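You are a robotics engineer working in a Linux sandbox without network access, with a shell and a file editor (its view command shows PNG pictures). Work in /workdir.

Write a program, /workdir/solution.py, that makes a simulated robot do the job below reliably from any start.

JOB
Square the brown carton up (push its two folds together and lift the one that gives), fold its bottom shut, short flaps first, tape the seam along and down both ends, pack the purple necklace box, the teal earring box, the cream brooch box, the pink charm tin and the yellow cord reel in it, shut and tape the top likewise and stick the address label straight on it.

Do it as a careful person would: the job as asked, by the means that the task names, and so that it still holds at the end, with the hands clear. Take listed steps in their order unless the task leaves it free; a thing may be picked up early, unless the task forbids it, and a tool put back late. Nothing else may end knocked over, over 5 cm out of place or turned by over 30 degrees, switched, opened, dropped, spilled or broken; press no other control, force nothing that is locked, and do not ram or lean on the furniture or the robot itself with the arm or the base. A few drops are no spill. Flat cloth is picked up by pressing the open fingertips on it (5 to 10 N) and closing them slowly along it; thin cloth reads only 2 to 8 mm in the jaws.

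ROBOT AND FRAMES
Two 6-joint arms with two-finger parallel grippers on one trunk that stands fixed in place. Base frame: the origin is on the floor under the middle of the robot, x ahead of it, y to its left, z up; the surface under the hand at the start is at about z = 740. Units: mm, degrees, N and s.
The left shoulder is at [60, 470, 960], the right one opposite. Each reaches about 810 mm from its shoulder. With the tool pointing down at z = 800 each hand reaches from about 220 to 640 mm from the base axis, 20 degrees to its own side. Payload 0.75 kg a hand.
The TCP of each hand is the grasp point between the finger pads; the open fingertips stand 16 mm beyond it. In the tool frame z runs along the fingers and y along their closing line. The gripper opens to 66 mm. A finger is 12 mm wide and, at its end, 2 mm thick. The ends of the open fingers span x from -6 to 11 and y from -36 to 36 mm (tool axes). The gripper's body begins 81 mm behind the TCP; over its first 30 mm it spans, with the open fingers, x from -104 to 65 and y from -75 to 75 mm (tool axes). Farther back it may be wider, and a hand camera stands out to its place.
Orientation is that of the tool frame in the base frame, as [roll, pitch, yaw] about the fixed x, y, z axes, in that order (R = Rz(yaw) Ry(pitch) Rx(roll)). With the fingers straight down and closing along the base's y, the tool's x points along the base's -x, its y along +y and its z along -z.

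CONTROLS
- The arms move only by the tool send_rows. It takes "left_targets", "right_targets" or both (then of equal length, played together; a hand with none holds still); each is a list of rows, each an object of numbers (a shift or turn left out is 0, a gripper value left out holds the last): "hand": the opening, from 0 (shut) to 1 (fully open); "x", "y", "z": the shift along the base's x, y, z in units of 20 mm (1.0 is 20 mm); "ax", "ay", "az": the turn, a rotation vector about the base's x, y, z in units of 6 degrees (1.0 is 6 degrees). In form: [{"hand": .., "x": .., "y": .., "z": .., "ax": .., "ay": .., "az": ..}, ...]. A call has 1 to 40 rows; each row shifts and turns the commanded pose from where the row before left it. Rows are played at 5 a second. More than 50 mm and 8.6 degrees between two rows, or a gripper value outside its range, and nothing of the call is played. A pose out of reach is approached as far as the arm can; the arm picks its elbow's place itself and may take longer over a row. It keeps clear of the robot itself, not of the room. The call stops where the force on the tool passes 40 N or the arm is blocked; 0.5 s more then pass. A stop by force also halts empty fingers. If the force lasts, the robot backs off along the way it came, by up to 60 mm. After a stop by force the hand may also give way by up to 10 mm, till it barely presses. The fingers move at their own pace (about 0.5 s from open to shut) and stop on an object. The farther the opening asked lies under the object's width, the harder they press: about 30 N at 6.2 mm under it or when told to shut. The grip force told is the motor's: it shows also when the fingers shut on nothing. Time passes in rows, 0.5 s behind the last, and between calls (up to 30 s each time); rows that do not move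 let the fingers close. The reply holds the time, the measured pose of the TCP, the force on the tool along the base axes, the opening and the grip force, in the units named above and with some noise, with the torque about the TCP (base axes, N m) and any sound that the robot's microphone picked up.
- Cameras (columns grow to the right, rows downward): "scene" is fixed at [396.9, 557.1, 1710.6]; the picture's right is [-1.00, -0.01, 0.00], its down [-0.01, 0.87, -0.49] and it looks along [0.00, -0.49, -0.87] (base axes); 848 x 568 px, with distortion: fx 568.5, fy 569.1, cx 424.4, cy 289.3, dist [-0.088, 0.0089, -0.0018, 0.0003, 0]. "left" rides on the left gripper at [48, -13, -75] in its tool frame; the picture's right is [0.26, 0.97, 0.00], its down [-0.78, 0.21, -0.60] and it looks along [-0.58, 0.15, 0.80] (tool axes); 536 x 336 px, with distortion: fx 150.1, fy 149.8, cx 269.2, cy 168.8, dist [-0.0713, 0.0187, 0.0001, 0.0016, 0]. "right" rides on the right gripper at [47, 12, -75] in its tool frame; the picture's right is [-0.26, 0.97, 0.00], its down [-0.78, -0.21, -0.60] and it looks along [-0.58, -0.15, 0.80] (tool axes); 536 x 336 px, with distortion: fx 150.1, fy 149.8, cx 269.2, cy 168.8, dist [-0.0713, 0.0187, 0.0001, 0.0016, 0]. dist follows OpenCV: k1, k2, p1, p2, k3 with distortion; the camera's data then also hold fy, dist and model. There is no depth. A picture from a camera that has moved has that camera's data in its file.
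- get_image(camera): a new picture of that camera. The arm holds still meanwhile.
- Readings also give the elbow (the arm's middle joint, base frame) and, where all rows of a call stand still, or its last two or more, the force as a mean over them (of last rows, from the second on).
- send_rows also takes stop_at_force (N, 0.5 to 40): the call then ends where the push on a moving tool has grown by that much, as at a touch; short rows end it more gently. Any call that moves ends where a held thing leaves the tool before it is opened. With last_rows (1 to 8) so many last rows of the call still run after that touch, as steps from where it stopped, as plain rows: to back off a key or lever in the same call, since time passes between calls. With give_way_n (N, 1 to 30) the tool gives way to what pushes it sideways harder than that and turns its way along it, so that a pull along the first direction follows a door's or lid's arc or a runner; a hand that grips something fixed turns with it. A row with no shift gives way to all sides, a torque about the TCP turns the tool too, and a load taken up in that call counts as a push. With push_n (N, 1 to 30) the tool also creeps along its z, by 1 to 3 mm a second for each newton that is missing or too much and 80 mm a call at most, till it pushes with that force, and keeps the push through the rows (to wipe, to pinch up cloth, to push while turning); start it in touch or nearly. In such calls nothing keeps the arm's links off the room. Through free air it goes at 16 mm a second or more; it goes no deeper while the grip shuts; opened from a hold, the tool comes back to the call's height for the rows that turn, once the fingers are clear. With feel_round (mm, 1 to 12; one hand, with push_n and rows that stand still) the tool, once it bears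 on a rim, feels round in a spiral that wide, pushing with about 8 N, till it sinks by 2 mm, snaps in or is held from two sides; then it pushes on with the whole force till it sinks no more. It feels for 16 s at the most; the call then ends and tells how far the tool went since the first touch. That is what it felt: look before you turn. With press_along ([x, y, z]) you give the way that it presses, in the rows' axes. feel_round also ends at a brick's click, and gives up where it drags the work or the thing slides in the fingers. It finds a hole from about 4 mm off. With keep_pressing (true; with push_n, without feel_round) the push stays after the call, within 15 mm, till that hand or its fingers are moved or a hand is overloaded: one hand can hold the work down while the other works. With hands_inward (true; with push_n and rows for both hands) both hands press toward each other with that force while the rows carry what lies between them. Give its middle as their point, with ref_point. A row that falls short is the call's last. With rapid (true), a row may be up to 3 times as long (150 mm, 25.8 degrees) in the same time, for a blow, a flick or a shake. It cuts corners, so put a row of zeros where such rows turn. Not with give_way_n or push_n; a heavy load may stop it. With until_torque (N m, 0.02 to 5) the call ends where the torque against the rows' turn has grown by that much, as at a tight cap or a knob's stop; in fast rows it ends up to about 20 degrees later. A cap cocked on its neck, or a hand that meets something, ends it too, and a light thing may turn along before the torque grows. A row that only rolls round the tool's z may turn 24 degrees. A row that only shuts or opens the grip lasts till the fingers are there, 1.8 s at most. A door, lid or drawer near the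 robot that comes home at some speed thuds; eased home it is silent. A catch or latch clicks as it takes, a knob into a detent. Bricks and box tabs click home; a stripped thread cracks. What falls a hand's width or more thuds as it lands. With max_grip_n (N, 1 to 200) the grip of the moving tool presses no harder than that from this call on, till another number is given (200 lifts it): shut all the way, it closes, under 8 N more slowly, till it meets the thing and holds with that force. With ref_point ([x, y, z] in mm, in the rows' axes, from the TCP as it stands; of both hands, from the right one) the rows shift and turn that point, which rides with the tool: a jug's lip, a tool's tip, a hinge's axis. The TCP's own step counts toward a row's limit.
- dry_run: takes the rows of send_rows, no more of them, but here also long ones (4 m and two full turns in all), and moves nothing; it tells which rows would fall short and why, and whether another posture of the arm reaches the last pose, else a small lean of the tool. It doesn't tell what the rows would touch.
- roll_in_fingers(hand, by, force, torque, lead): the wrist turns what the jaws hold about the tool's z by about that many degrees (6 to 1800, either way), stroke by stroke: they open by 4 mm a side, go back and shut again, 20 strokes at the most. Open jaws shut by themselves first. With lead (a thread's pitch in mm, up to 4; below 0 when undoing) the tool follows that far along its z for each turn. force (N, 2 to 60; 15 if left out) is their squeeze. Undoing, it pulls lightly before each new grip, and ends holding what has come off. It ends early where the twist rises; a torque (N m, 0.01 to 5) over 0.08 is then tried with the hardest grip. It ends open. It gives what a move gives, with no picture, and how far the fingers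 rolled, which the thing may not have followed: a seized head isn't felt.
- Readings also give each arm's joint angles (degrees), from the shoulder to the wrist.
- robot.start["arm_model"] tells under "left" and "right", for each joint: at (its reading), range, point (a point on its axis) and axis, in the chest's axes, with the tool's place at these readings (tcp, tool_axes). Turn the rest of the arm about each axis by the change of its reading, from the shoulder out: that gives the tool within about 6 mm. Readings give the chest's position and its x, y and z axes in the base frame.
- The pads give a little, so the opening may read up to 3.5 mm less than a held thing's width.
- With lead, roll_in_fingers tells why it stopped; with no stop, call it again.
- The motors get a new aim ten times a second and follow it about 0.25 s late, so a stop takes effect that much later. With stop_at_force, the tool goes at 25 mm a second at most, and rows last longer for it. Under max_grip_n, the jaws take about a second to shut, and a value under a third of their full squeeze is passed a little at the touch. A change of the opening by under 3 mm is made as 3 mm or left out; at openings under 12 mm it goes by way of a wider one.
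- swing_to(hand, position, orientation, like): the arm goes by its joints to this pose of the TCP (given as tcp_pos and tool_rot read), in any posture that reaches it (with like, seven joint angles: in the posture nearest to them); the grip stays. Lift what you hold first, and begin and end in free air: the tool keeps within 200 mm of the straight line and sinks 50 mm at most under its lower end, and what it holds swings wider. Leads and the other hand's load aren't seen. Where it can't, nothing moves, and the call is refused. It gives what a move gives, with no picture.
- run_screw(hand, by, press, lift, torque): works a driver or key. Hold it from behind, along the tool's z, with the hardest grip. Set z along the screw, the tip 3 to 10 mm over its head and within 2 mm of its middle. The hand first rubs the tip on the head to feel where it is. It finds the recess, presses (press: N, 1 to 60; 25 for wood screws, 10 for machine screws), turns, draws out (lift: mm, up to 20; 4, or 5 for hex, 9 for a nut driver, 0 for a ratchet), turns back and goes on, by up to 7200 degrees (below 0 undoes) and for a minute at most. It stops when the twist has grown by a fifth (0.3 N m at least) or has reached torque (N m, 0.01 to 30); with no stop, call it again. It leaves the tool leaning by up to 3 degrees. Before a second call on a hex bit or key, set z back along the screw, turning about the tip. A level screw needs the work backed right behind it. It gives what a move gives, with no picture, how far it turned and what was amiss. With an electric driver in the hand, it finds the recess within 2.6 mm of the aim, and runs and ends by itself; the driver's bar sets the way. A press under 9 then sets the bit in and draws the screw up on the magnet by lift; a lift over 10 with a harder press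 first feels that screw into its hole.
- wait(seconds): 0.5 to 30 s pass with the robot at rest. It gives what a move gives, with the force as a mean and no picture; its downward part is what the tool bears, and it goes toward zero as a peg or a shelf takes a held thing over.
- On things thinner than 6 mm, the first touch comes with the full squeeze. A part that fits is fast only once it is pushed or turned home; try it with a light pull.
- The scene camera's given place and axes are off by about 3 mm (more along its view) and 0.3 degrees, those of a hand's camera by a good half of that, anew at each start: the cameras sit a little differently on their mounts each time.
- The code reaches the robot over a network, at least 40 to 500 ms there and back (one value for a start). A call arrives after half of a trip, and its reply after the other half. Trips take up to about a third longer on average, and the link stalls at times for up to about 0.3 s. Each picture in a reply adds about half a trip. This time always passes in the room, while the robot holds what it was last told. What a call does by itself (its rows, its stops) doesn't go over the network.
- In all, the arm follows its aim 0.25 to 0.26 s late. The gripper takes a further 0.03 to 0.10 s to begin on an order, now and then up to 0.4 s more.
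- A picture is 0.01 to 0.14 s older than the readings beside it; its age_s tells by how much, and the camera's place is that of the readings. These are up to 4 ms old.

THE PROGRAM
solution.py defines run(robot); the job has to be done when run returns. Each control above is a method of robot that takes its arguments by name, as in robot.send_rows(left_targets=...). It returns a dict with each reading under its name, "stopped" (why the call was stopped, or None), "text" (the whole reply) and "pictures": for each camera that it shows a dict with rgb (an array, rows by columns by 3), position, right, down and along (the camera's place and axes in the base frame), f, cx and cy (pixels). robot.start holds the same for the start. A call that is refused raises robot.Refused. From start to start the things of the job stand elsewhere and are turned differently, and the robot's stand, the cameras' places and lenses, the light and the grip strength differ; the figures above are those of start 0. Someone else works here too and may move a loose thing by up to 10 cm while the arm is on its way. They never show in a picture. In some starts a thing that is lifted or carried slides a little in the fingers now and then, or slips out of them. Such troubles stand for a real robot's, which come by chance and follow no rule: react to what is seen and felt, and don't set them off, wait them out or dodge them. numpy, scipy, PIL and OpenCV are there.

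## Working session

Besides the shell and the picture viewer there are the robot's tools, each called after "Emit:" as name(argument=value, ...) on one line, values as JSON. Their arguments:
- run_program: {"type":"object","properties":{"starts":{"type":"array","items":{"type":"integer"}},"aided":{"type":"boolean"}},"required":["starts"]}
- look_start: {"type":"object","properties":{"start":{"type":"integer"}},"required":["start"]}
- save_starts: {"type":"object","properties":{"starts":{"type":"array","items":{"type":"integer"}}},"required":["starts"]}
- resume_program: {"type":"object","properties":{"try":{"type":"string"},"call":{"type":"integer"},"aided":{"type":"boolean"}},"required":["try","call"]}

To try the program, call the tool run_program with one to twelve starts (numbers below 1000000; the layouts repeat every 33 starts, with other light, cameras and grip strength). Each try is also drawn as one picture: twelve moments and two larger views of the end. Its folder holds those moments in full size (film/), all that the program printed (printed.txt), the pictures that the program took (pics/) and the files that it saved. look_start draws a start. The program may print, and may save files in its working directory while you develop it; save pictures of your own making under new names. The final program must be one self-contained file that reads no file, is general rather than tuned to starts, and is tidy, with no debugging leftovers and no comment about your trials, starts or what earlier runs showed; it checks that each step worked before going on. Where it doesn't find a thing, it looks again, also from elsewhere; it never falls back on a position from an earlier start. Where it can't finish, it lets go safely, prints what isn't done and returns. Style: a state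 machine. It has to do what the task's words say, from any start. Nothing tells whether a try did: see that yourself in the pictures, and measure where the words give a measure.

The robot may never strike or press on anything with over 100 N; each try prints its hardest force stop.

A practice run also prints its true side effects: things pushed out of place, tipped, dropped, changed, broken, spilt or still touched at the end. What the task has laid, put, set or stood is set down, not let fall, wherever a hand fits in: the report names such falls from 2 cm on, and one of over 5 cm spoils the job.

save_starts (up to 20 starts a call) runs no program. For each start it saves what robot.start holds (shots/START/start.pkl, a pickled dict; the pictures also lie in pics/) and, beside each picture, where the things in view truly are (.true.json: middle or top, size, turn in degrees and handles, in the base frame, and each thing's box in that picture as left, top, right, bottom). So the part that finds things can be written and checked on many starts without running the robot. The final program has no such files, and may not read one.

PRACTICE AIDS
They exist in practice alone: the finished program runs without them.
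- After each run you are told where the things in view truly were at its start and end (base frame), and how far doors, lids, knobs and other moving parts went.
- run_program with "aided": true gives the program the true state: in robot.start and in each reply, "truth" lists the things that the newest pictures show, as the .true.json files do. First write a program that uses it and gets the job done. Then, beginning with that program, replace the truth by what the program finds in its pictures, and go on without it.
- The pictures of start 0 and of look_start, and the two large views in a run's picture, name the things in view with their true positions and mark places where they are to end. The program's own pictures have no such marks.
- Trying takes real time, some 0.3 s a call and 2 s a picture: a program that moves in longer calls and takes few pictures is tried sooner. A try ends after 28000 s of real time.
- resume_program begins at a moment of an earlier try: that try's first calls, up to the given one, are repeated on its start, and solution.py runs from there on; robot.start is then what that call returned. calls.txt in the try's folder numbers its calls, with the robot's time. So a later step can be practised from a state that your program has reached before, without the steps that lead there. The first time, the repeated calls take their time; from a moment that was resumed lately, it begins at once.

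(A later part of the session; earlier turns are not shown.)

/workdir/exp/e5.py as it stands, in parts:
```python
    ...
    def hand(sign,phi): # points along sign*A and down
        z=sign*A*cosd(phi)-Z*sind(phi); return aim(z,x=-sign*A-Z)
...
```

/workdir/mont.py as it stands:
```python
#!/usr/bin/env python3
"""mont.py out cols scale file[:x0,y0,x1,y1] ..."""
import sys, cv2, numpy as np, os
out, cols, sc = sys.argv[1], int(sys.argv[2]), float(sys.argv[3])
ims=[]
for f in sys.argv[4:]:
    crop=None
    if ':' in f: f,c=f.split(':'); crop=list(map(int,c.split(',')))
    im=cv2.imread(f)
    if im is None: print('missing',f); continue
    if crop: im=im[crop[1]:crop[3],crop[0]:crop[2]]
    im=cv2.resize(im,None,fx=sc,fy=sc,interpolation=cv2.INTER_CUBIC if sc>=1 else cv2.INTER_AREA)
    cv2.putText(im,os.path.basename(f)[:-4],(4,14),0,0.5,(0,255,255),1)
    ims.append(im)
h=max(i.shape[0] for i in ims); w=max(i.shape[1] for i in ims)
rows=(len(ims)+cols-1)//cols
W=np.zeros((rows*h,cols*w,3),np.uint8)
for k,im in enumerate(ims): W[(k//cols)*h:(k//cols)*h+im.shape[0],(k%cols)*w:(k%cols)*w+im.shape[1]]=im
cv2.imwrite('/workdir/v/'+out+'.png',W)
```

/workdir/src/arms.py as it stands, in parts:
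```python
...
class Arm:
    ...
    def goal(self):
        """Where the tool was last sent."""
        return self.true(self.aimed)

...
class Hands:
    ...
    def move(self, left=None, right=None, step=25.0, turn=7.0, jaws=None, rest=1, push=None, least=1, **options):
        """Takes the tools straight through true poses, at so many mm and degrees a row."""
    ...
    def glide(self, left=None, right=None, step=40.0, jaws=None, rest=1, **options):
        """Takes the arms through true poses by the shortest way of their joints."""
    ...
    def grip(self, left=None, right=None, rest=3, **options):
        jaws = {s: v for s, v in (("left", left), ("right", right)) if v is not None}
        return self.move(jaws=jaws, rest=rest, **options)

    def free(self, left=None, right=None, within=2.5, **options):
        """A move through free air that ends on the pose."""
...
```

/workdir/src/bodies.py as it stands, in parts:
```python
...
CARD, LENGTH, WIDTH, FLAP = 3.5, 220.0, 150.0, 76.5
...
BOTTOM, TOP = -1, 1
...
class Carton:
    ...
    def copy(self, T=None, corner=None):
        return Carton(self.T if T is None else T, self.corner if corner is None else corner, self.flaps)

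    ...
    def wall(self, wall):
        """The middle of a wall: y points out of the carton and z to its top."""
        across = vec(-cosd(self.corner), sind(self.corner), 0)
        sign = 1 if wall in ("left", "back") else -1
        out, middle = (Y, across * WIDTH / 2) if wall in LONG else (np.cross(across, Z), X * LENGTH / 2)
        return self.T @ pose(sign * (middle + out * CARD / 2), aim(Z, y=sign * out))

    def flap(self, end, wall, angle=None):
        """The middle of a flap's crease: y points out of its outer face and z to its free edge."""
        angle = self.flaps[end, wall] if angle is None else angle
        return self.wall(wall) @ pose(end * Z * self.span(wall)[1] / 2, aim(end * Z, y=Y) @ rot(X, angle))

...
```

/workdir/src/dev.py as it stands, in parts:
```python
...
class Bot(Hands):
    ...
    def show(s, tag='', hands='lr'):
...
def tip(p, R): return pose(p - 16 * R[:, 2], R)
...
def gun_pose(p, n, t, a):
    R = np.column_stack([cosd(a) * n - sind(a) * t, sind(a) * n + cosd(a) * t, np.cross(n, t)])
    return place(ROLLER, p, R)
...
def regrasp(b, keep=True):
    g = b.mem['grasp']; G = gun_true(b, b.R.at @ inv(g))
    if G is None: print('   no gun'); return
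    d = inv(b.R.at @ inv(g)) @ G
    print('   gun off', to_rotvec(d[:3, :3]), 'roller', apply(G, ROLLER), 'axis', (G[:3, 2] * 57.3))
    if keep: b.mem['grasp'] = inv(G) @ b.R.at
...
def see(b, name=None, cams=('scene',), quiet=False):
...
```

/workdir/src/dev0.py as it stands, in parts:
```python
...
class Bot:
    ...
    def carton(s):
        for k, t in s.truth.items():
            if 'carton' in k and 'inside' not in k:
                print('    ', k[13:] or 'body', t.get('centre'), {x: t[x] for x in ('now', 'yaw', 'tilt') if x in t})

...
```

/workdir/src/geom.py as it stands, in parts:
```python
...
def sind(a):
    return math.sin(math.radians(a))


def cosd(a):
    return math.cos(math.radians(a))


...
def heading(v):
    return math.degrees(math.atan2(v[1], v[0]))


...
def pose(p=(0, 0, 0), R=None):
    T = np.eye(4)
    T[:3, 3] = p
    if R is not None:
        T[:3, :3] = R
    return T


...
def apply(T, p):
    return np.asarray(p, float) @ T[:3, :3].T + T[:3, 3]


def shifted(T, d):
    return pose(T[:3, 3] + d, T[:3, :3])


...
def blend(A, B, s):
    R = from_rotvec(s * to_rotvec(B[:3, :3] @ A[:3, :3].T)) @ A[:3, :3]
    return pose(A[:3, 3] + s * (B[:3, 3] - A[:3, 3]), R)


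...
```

```bash
cd /workdir
grep -n "grasp" runs/023_start0/solution.py runs/028_start0/solution.py | cut -c1-260; cat > solution.py <<'EOF'
import sys; sys.path.insert(0,'/workdir/src')
from dev import *
def run(robot):
    b=Bot(robot); c=see(b,'s')
    b.move(left=shifted(b.L.goal,vec(0,150,60)),right=shifted(b.R.goal,vec(0,-30,60)))
    F=c.flap(BOTTOM,'front'); G=pose(apply(F,(0,0,FLAP-15))-Y*20,aim(-Z*cosd(20)+Y*sind(20),x=Y))
    b.glide(right=shifted(G,Z*50),jaws=dict(right=40)); b.free(right=G,step=10); b.grip(right=0)
    g=inv(c.T)@b.R.goal; T1=pose((375,-40,867),rot(Z,90-heading(c.T[:3,0])+90)@c.T[:3,:3])
    b.move(right=[blend(c.T,T1,s)@g for s in np.linspace(0,1,10)[1:]],step=10,turn=4)
    b.grip(right=40); T=pose(b.R.goal[:3,3],rot(Y,-35)@b.R.goal[:3,:3]); b.move(right=[T,shifted(T,Z*40)]); c=see(b,'turned')
    W=dict(right='front',left='back')
    def push(s,a,r=55,lean=20,out=2):
        F=c.flap(BOTTOM,W[s],a); n=c.wall(W[s])[:3,1]
        return tip(apply(F,(0,out,r)),aim(-Z*cosd(lean)-n*sind(lean),x=-X))
    b.glide(**{s:push(s,0,110,20,30) for s in SIDE},jaws=dict(left=0,right=0)); b.free(**{s:push(s,0,55,20,25) for s in SIDE},step=10); b.show('ready')
    way=lambda a0,a1:{s:[push(s,a,np.interp(a,(0,90),(55,45)),np.interp(a,(0,90),(20,35))) for a in np.linspace(a0,a1,9)] for s in SIDE}
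    b.move(**way(-10,98),step=6); b.show('shut'); see(b,'shut')
    b.move(**way(98,20),step=8); b.move(**{s:shifted(b.arm[s].goal,vec(0,60*SIDE[s],40)) for s in SIDE}); c=see(b,'rest')
    # fetch the gun
    t=b.mem['things']['red tape gun']; G=pose(t['centre'],rot(Z,t['yaw'])); g=pose((-46,-17,0),aim(-Z,x=-X))
    b.glide(right=shifted(G@g,Z*100),jaws=dict(right=66)); b.free(right=G@g,step=12); b.grip(right=0); b.mem['grasp']=inv(G)@b.R.at
    b.move(right=shifted(b.R.goal,Z*40),step=8); b.R.weight=4; b.move(right=shifted(b.R.goal,Z*150),step=12); b.show('lifted'); see(b,'lifted'); regrasp(b)
EOF
```

```text
runs/023_start0/solution.py:6:    grasp=pose([-46,-17,0],aim(-Z,x=-X))
runs/023_start0/solution.py:7:    b.mem['grasp']=grasp
runs/023_start0/solution.py:8:    b.move(right=shifted(G@grasp,Z*70),jaws=dict(right=55))
runs/023_start0/solution.py:9:    b.free(right=G@grasp,step=12); b.show('','r')
runs/023_start0/solution.py:11:    b.move(right=shifted(G@grasp,Z*20),step=5); b.show('','r'); b.pic('scene','s1'); print(gun_truth(b))
runs/023_start0/solution.py:12:    b.move(right=shifted(G@grasp,Z*150),step=15); b.show('','r'); b.pic('right','h2'); b.pic('scene','s2'); print(gun_truth(b), apply(b.R.at@inv(grasp),[[0,0,0],[-94,-17,0]]))
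runs/023_start0/solution.py:16:            T=gun_pose(vec(470,y,850),Z,Y,a)@grasp
runs/028_start0/solution.py:5:    P=lambda x,y,z,a: gun_pose(vec(x,y,z),Z,-X,a)@b.mem['grasp']
runs/028_start0/solution.py:8:        b.move(right=P(510,90,800,a),step=12,turn=4); b.pic('scene'); regrasp(b)
runs/028_start0/solution.py:9:        b.move(right=P(510,90,762,a),step=5); b.move(push=dict(right=-Z*12),least=3,rest=5); b.show(a,'r'); b.look('t%d_0'%a); regrasp(b,0)
```

Emit:
resume_program(try="runs/038_start0", call=128, aided=true)

```text
start 0: the program ran to its end; ended at 242 s after 23 calls; force stops 0; side effects: order gun is still touched; picture: runs/042_start0/film.png
truly, at the start (base frame, mm): brown carton middle [484.0, 89.0, 742.0], turned -87.0 degrees; purple necklace box middle [355.0, 327.0, 765.0], turned 92.0 degrees; teal earring box middle [459.0, 288.0, 767.0], turned 92.0 degrees; cream brooch box middle [451.0, 381.0, 766.0], turned 92.0 degrees; pink charm tin middle [558.0, 296.0, 768.0], turned 95.0 degrees; yellow cord reel middle [551.0, 390.0, 769.0], turned 95.0 degrees; address label middle [405.0, -452.0, 815.0], turned -93.0 degrees; brown carton back bottom flap middle [402.0, -65.0, 751.0], turned to 0.0 degrees (shut 90.0, open 0.0); brown carton back wall middle [491.0, -61.0, 751.0], turned to 178.0 degrees (shut 90.0, open 0.0); brown carton front bottom flap middle [396.0, 85.0, 742.0], turned to 0.0 degrees (shut 90.0, open 0.0); brown carton left bottom flap middle [398.0, 120.0, 748.0], turned to 0.0 degrees (shut 90.0, open 0.0); brown carton back top flap middle [580.0, -57.0, 751.0], turned to 0.0 degrees (shut 90.0, open 0.0); brown carton left wall middle [483.0, 124.0, 748.0], turned to 2.0 degrees (shut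 90.0, open 0.0); red tape gun middle [450.0, -293.0, 769.0], turned -3.0 degrees; grey project board middle [460.0, 336.0, 745.0], turned 95.0 degrees; brown carton front top flap middle [573.0, 92.0, 742.0], turned to 0.0 degrees (shut 90.0, open 0.0)
truly, at the end (base frame, mm): brown carton middle [371.0, -119.0, 866.0], turned 0.0 degrees; purple necklace box middle [355.0, 327.0, 765.0], turned 92.0 degrees; brown carton inside top [371.0, -42.0, 911.0], turned 0.0 degrees; teal earring box middle [457.0, 308.0, 767.0], turned 93.0 degrees; cream brooch box middle [451.0, 381.0, 766.0], turned 92.0 degrees; pink charm tin middle [558.0, 296.0, 768.0], turned 95.0 degrees; yellow cord reel middle [551.0, 390.0, 769.0], turned 95.0 degrees; address label middle [405.0, -452.0, 815.0], turned -93.0 degrees; red tape gun middle [454.0, -296.0, 952.0], turned -5.0 degrees; brown carton back bottom flap middle [377.0, 8.0, 945.0], turned to 44.0 degrees (shut 90.0, open 0.0); brown carton back wall middle [378.0, 35.0, 866.0], turned to 92.6 degrees (shut 90.0, open 0.0); brown carton left bottom flap middle [300.0, -43.0, 913.0], turned to 90.2 degrees (shut 90.0, open 0.0); brown carton right bottom flap middle [448.0, -41.0, 913.0], turned to 90.3 degrees (shut 90.0, open 0.0); brown carton front bottom flap middle [371.0, -92.0, 944.0], turned to 45.5 degrees (shut 90.0, open 0.0); brown carton left wall middle [262.0, -42.0, 866.0], turned to 87.4 degrees (shut 90.0, open 0.0); label feeder middle [431.0, -453.0, 777.0], turned -93.0 degrees
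truly, parts that move: brown carton back bottom flap turns from 90 (shut) to 0 (open) degrees: 0 at the start, 0 to 84.4 on the way, 44 at the end; brown carton back wall turns from 90 (shut) to 0 (open) degrees: 178 at the start, 90.9 to 178 on the way, 92.6 at the end; brown carton front bottom flap turns from 90 (shut) to 0 (open) degrees: 0 at the start, -0.5 to 87.1 on the way, 45.5 at the end; brown carton left bottom flap turns from 90 (shut) to 0 (open) degrees: 0 at the start, 0 to 155 on the way, 90.2 at the end; brown carton back top flap turns from 90 (shut) to 0 (open) degrees: 0 at the start, 0 to 1 on the way, 1 at the end; brown carton left wall turns from 90 (shut) to 0 (open) degrees: 2 at the start, 2 to 89.1 on the way, 87.4 at the end; brown carton front top flap turns from 90 (shut) to 0 (open) degrees: 0 at the start, 0 to 0.7 on the way, 0.5 at the end; brown carton right bottom flap turns from 90 (shut) to 0 (open) degrees: 77.8 at the start, 74.7 to 155.6 on the way, 90.3 at the end
    s c=366,-22,866 x=0.02,1.00,0.00 z=-0.00,0.00,-1.00 th=88.0 B=0,90,0,90 T=0,0,0,-0 err=0.8
    turned c=371,-40,866 x=-1.00,-0.01,-0.00 z=0.00,-0.00,-1.00 th=87.4 B=-0,90,0,90 T=0,0,0,-0 err=0.7
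[139] ready | L p=372,66,987 e=-1,-1,-0 r=0,-0,0 F=3,-2,6 j=0 | R p=367,-149,988 e=-1,-1,1 r=0,0,-0 F=1,-0,6 j=0
[140] shut | L p=375,-4,938 e=2,-5,12 r=-1,-1,1 F=5,-8,10 j=0 | R p=369,-79,934 e=2,3,9 r=1,-1,-1 F=4,4,11 j=0
    shut c=374,-42,866 x=-1.00,0.00,-0.00 z=0.00,-0.00,-1.00 th=87.4 B=87,90,84,90 T=0,0,0,-0 err=0.7
    rest c=374,-42,866 x=-1.00,0.00,-0.00 z=0.00,-0.00,-1.00 th=87.4 B=46,90,44,90 T=0,0,0,-0 err=0.8
[150] lifted | L p=373,85,1022 e=-1,-1,1 r=-0,-0,0 F=12,-13,2 j=0 | R p=407,-306,956 e=1,3,-3 r=0,0,-0 F=1,2,-13 j=22
    lifted c=374,-42,866 x=-1.00,0.00,-0.00 z=0.00,0.00,-1.00 th=87.4 B=46,90,44,90 T=0,0,0,-0 err=0.7
   gun off [-0.4  2.6 -0.1] roller [ 590.5 -358.   945. ] axis [ 3.   0.2 57.2]
```

```bash
cd /workdir
cat > solution.py <<'EOF'
import sys; sys.path.insert(0,'/workdir/src')
from dev import *
def run(robot):
    b=Bot(robot); c=see(b,'s')
    o=c.T[:3,3].copy(); top=918.3; far=o[0]+113.5
    Rh=aim(-Z*cosd(25)+X*sind(25),x=X); hold=lambda x,z: tip(vec(x,o[1],z),Rh)
    b.glide(left=hold(o[0]-60,1000),jaws=dict(left=66)); b.move(left=hold(o[0]-60,top),step=8); b.move(push=dict(left=-Z*20),least=3); b.show('hold','l'); c=see(b,'hold')
    P=lambda x,z,a: gun_pose(vec(x,o[1],z),Z,-X,a)@b.mem['grasp']
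    b.move(right=[gun_pose(vec(560,-200,980),Z,-X,120)@b.mem['grasp'],P(far+40,950,170)],step=12,turn=4); b.show('there','r'); see(b,'there'); regrasp(b)
    b.free(right=P(far+30,top-50,170),step=12); see(b,'low'); regrasp(b); print(b.R.q)
    b.move(right=P(far+12,top-50,170),step=4); b.move(push=dict(right=-X*6),least=3); b.show('touch'); see(b,'touch',('scene','right')); regrasp(b,0)
    b.move(right=P(far+12,top-4,170),step=5); b.show('up'); see(b,'up',('scene','right')); regrasp(b,0)
    for k in (30,60,90):
        b.move(right=P(far+12*cosd(k),top+12*sind(k),170),push=dict(right=-X*6*cosd(k)-Z*10*sind(k)),least=2,rest=0)
    b.move(right=P(far-30,top+12,170),step=5); b.show('on'); see(b,'on',('scene','right','left')); regrasp(b,0)
    b.move(right=P(far-80,top+12,175),step=5); b.show('on2'); see(b,'on2',('scene','right','left')); regrasp(b,0)
    print([t for k,t in b.truth.items() if 'tape' in k and 'gun' not in k])
EOF
```

```text
(no output)
```

Emit:
resume_program(try="runs/042_start0", call=150, aided=true)

```text
start 0: the program ran to its end; ended at 292 s after 30 calls; force stops 0; side effects: order carton back bottom is still touched; order carton front bottom is still touched; order gun is still touched; picture: runs/043_start0/film.png
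truly, at the start (base frame, mm): brown carton middle [484.0, 89.0, 742.0], turned -87.0 degrees; purple necklace box middle [355.0, 327.0, 765.0], turned 92.0 degrees; teal earring box middle [459.0, 288.0, 767.0], turned 92.0 degrees; cream brooch box middle [451.0, 381.0, 766.0], turned 92.0 degrees; pink charm tin middle [558.0, 296.0, 768.0], turned 95.0 degrees; yellow cord reel middle [551.0, 390.0, 769.0], turned 95.0 degrees; address label middle [405.0, -452.0, 815.0], turned -93.0 degrees; brown carton back bottom flap middle [402.0, -65.0, 751.0], turned to 0.0 degrees (shut 90.0, open 0.0); brown carton back wall middle [491.0, -61.0, 751.0], turned to 178.0 degrees (shut 90.0, open 0.0); brown carton front bottom flap middle [396.0, 85.0, 742.0], turned to 0.0 degrees (shut 90.0, open 0.0); brown carton left bottom flap middle [398.0, 120.0, 748.0], turned to 0.0 degrees (shut 90.0, open 0.0); brown carton back top flap middle [580.0, -57.0, 751.0], turned to 0.0 degrees (shut 90.0, open 0.0); brown carton left wall middle [483.0, 124.0, 748.0], turned to 2.0 degrees (shut 90.0, open 0.0); red tape gun middle [450.0, -293.0, 769.0], turned -3.0 degrees; grey project board middle [460.0, 336.0, 745.0], turned 95.0 degrees; brown carton front top flap middle [573.0, 92.0, 742.0], turned to 0.0 degrees (shut 90.0, open 0.0)
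truly, at the end (base frame, mm): brown carton middle [371.0, -119.0, 866.0], turned 0.0 degrees; purple necklace box middle [355.0, 327.0, 765.0], turned 92.0 degrees; brown carton inside top [371.0, -42.0, 911.0], turned 0.0 degrees; teal earring box middle [457.0, 308.0, 767.0], turned 93.0 degrees; cream brooch box middle [451.0, 381.0, 766.0], turned 92.0 degrees; pink charm tin middle [558.0, 296.0, 768.0], turned 95.0 degrees; yellow cord reel middle [551.0, 390.0, 769.0], turned 95.0 degrees; address label middle [405.0, -452.0, 815.0], turned -93.0 degrees; brown carton left bottom flap middle [300.0, -43.0, 913.0], turned to 90.2 degrees (shut 90.0, open 0.0); brown carton front bottom flap middle [371.0, -81.0, 917.0], turned to 90.3 degrees (shut 90.0, open 0.0); red tape gun middle [461.0, -45.0, 1081.0], turned 0.0 degrees; brown carton left wall middle [262.0, -42.0, 866.0], turned to 87.7 degrees (shut 90.0, open 0.0); brown carton back bottom flap middle [377.0, -4.0, 917.0], turned to 90.3 degrees (shut 90.0, open 0.0); brown carton back wall middle [377.0, 35.0, 866.0], turned to 92.3 degrees (shut 90.0, open 0.0); brown carton right bottom flap middle [447.0, -41.0, 913.0], turned to 90.3 degrees (shut 90.0, open 0.0); brown carton left top flap middle [262.0, -42.0, 782.0], turned to 0.0 degrees (shut 90.0, open 0.0)
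truly, parts that move: brown carton back bottom flap turns from 90 (shut) to 0 (open) degrees: 0 at the start, 0 to 90.3 on the way, 90.3 at the end; brown carton back wall turns from 90 (shut) to 0 (open) degrees: 178 at the start, 92 to 178 on the way, 92.3 at the end; brown carton front bottom flap turns from 90 (shut) to 0 (open) degrees: 0 at the start, -0.5 to 90.3 on the way, 90.3 at the end; brown carton left bottom flap turns from 90 (shut) to 0 (open) degrees: 0 at the start, 0 to 90.3 on the way, 90.2 at the end; brown carton back top flap turns from 90 (shut) to 0 (open) degrees: 0 at the start, 0 to 1 on the way, 1 at the end; brown carton left wall turns from 90 (shut) to 0 (open) degrees: 2 at the start, 2 to 88 on the way, 87.7 at the end; brown carton front top flap turns from 90 (shut) to 0 (open) degrees: 0 at the start, 0 to 0.7 on the way, 0.5 at the end; brown carton right bottom flap turns from 90 (shut) to 0 (open) degrees: 90.4 at the start, 90.3 to 90.4 on the way, 90.3 at the end
    s c=374,-42,866 x=-1.00,0.00,-0.00 z=0.00,0.00,-1.00 th=87.4 B=46,90,44,90 T=0,0,0,-0 err=0.7
[154] hold | L p=307,-45,934 e=-1,-3,1 r=-0,-0,-0 F=2,-10,20 j=65
    hold c=374,-42,866 x=-1.00,0.00,0.00 z=-0.00,-0.00,-1.00 th=87.4 B=90,90,90,90 T=0,0,0,-0 err=0.8
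[157] there | R p=529,-42,1138 e=0,1,-1 r=0,1,-0 F=-20,-12,-7 j=22
    there c=374,-42,866 x=-1.00,-0.00,0.00 z=-0.00,-0.00,-1.00 th=87.4 B=90,90,90,90 T=0,0,0,-0 err=0.7
   gun off [ 0.6  3.9 -0.6] roller [520.3 -28.7 947.9] axis [ -0.3 -57.2  -3.9]
    low c=374,-42,866 x=-1.00,0.00,0.00 z=-0.00,-0.00,-1.00 th=87.5 B=90,90,90,90 T=0,0,0,-0 err=0.7
   gun off [-0.   0.1  0.8] roller [520.8 -44.2 865.7] axis [  0.1 -57.3   0.1]
[27.3 38.2 70.2 92.2 65.7 59.4]
[164] touch | L p=307,-45,934 e=-1,-3,1 r=-0,-0,0 F=3,-9,20 j=65 | R p=503,-40,1056 e=-2,2,-3 r=-0,-1,0 F=20,9,-10 j=22
    touch c=374,-42,866 x=-1.00,0.00,0.00 z=-0.00,-0.00,-1.00 th=87.5 B=90,90,90,90 T=0,0,0,-0 err=0.7
   gun off [-0.6 -0.4 -0.6] roller [500.4 -42.6 865.7] axis [  0.7 -57.3   0.9]
[167] up | L p=307,-45,934 e=-1,-3,1 r=-0,-0,0 F=4,-9,20 j=65 | R p=500,-37,1105 e=-4,4,-0 r=0,-2,1 F=11,4,-11 j=22
    up c=374,-42,866 x=-1.00,0.00,0.00 z=-0.00,-0.00,-1.00 th=87.5 B=90,90,90,90 T=0,0,0,-0 err=0.7
   gun off [-0.8 -0.  -0.9] roller [499.9 -38.  915.4] axis [  1.8 -57.3   0.1]
[173] on | L p=307,-45,934 e=-1,-3,1 r=-0,-0,0 F=2,-9,20 j=65 | R p=473,-48,1104 e=11,-6,-17 r=-2,-2,-1 F=23,9,-6 j=23
    on c=374,-42,866 x=-1.00,0.00,0.00 z=-0.00,-0.00,-1.00 th=87.5 B=90,90,90,90 T=0,0,0,-0 err=0.7
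   gun off [-0.1  0.9  7.6] roller [502.4 -52.  914. ] axis [ -0.6 -57.3   1.1]
[177] on2 | L p=307,-45,934 e=-1,-3,1 r=-0,-0,1 F=4,-12,21 j=65 | R p=437,-48,1117 e=8,-7,-3 r=-1,-4,-1 F=18,8,-2 j=27
    ['heard: rip']
    on2 c=374,-42,866 x=-1.00,0.00,0.00 z=-0.00,0.00,-1.00 th=87.7 B=90,90,90,90 T=0,0,0,-0 err=0.7
   gun off [-0.6  0.9 12.8] roller [466.7 -45.  931. ] axis [ -0.  -57.3  -0. ]
[]
```

```bash
cd /workdir/runs/043_start0 && python3 ../../mont.py m 3 1.0 on2_s.png:200,60,736,396 on2_r.png on2_l.png on_s.png:200,60,736,396 touch_r.png on_l.png
```

```text
(no output)
```

View /workdir/v/m.png

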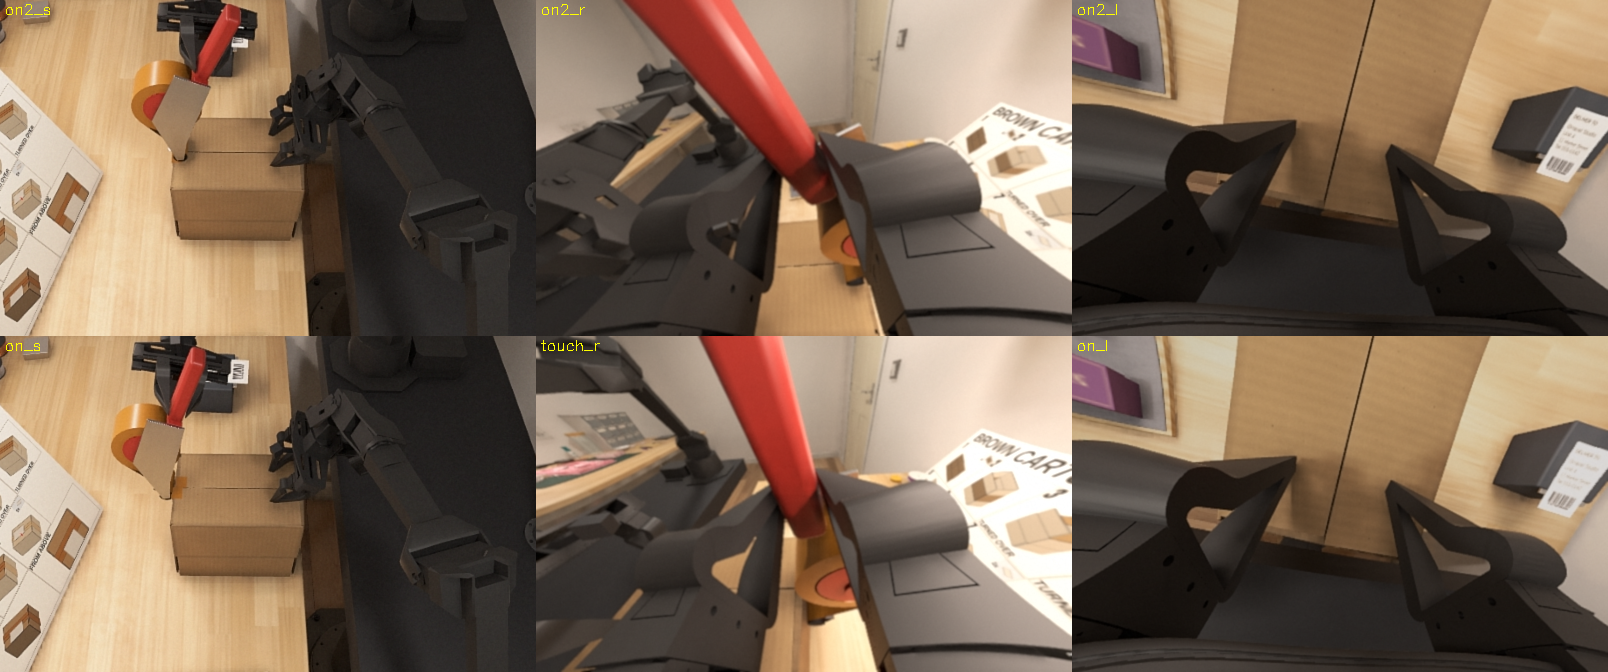

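```bash
cd /workdir; ls; ls src exp; wc -l src/*.py solution.py
```

```text
exp
mont.py
pics
runs
shots
solution.py
src
start0
states
v
exp:
a4.py
a5.py
a6.py
a7.py
a8.py
a9.py
b1.py
c1.py
c2.py
e1.py
e2.py
e3.py
e4.py
e5.py
e6.py
hid.pkl

src:
__pycache__
arms.py
bodies.py
camtools.py
dev.py
dev0.py
geom.py
vision0.py
  222 src/arms.py
   85 src/bodies.py
   34 src/camtools.py
  124 src/dev.py
  104 src/dev0.py
  146 src/geom.py
   62 src/vision0.py
   17 solution.py
  794 total
```

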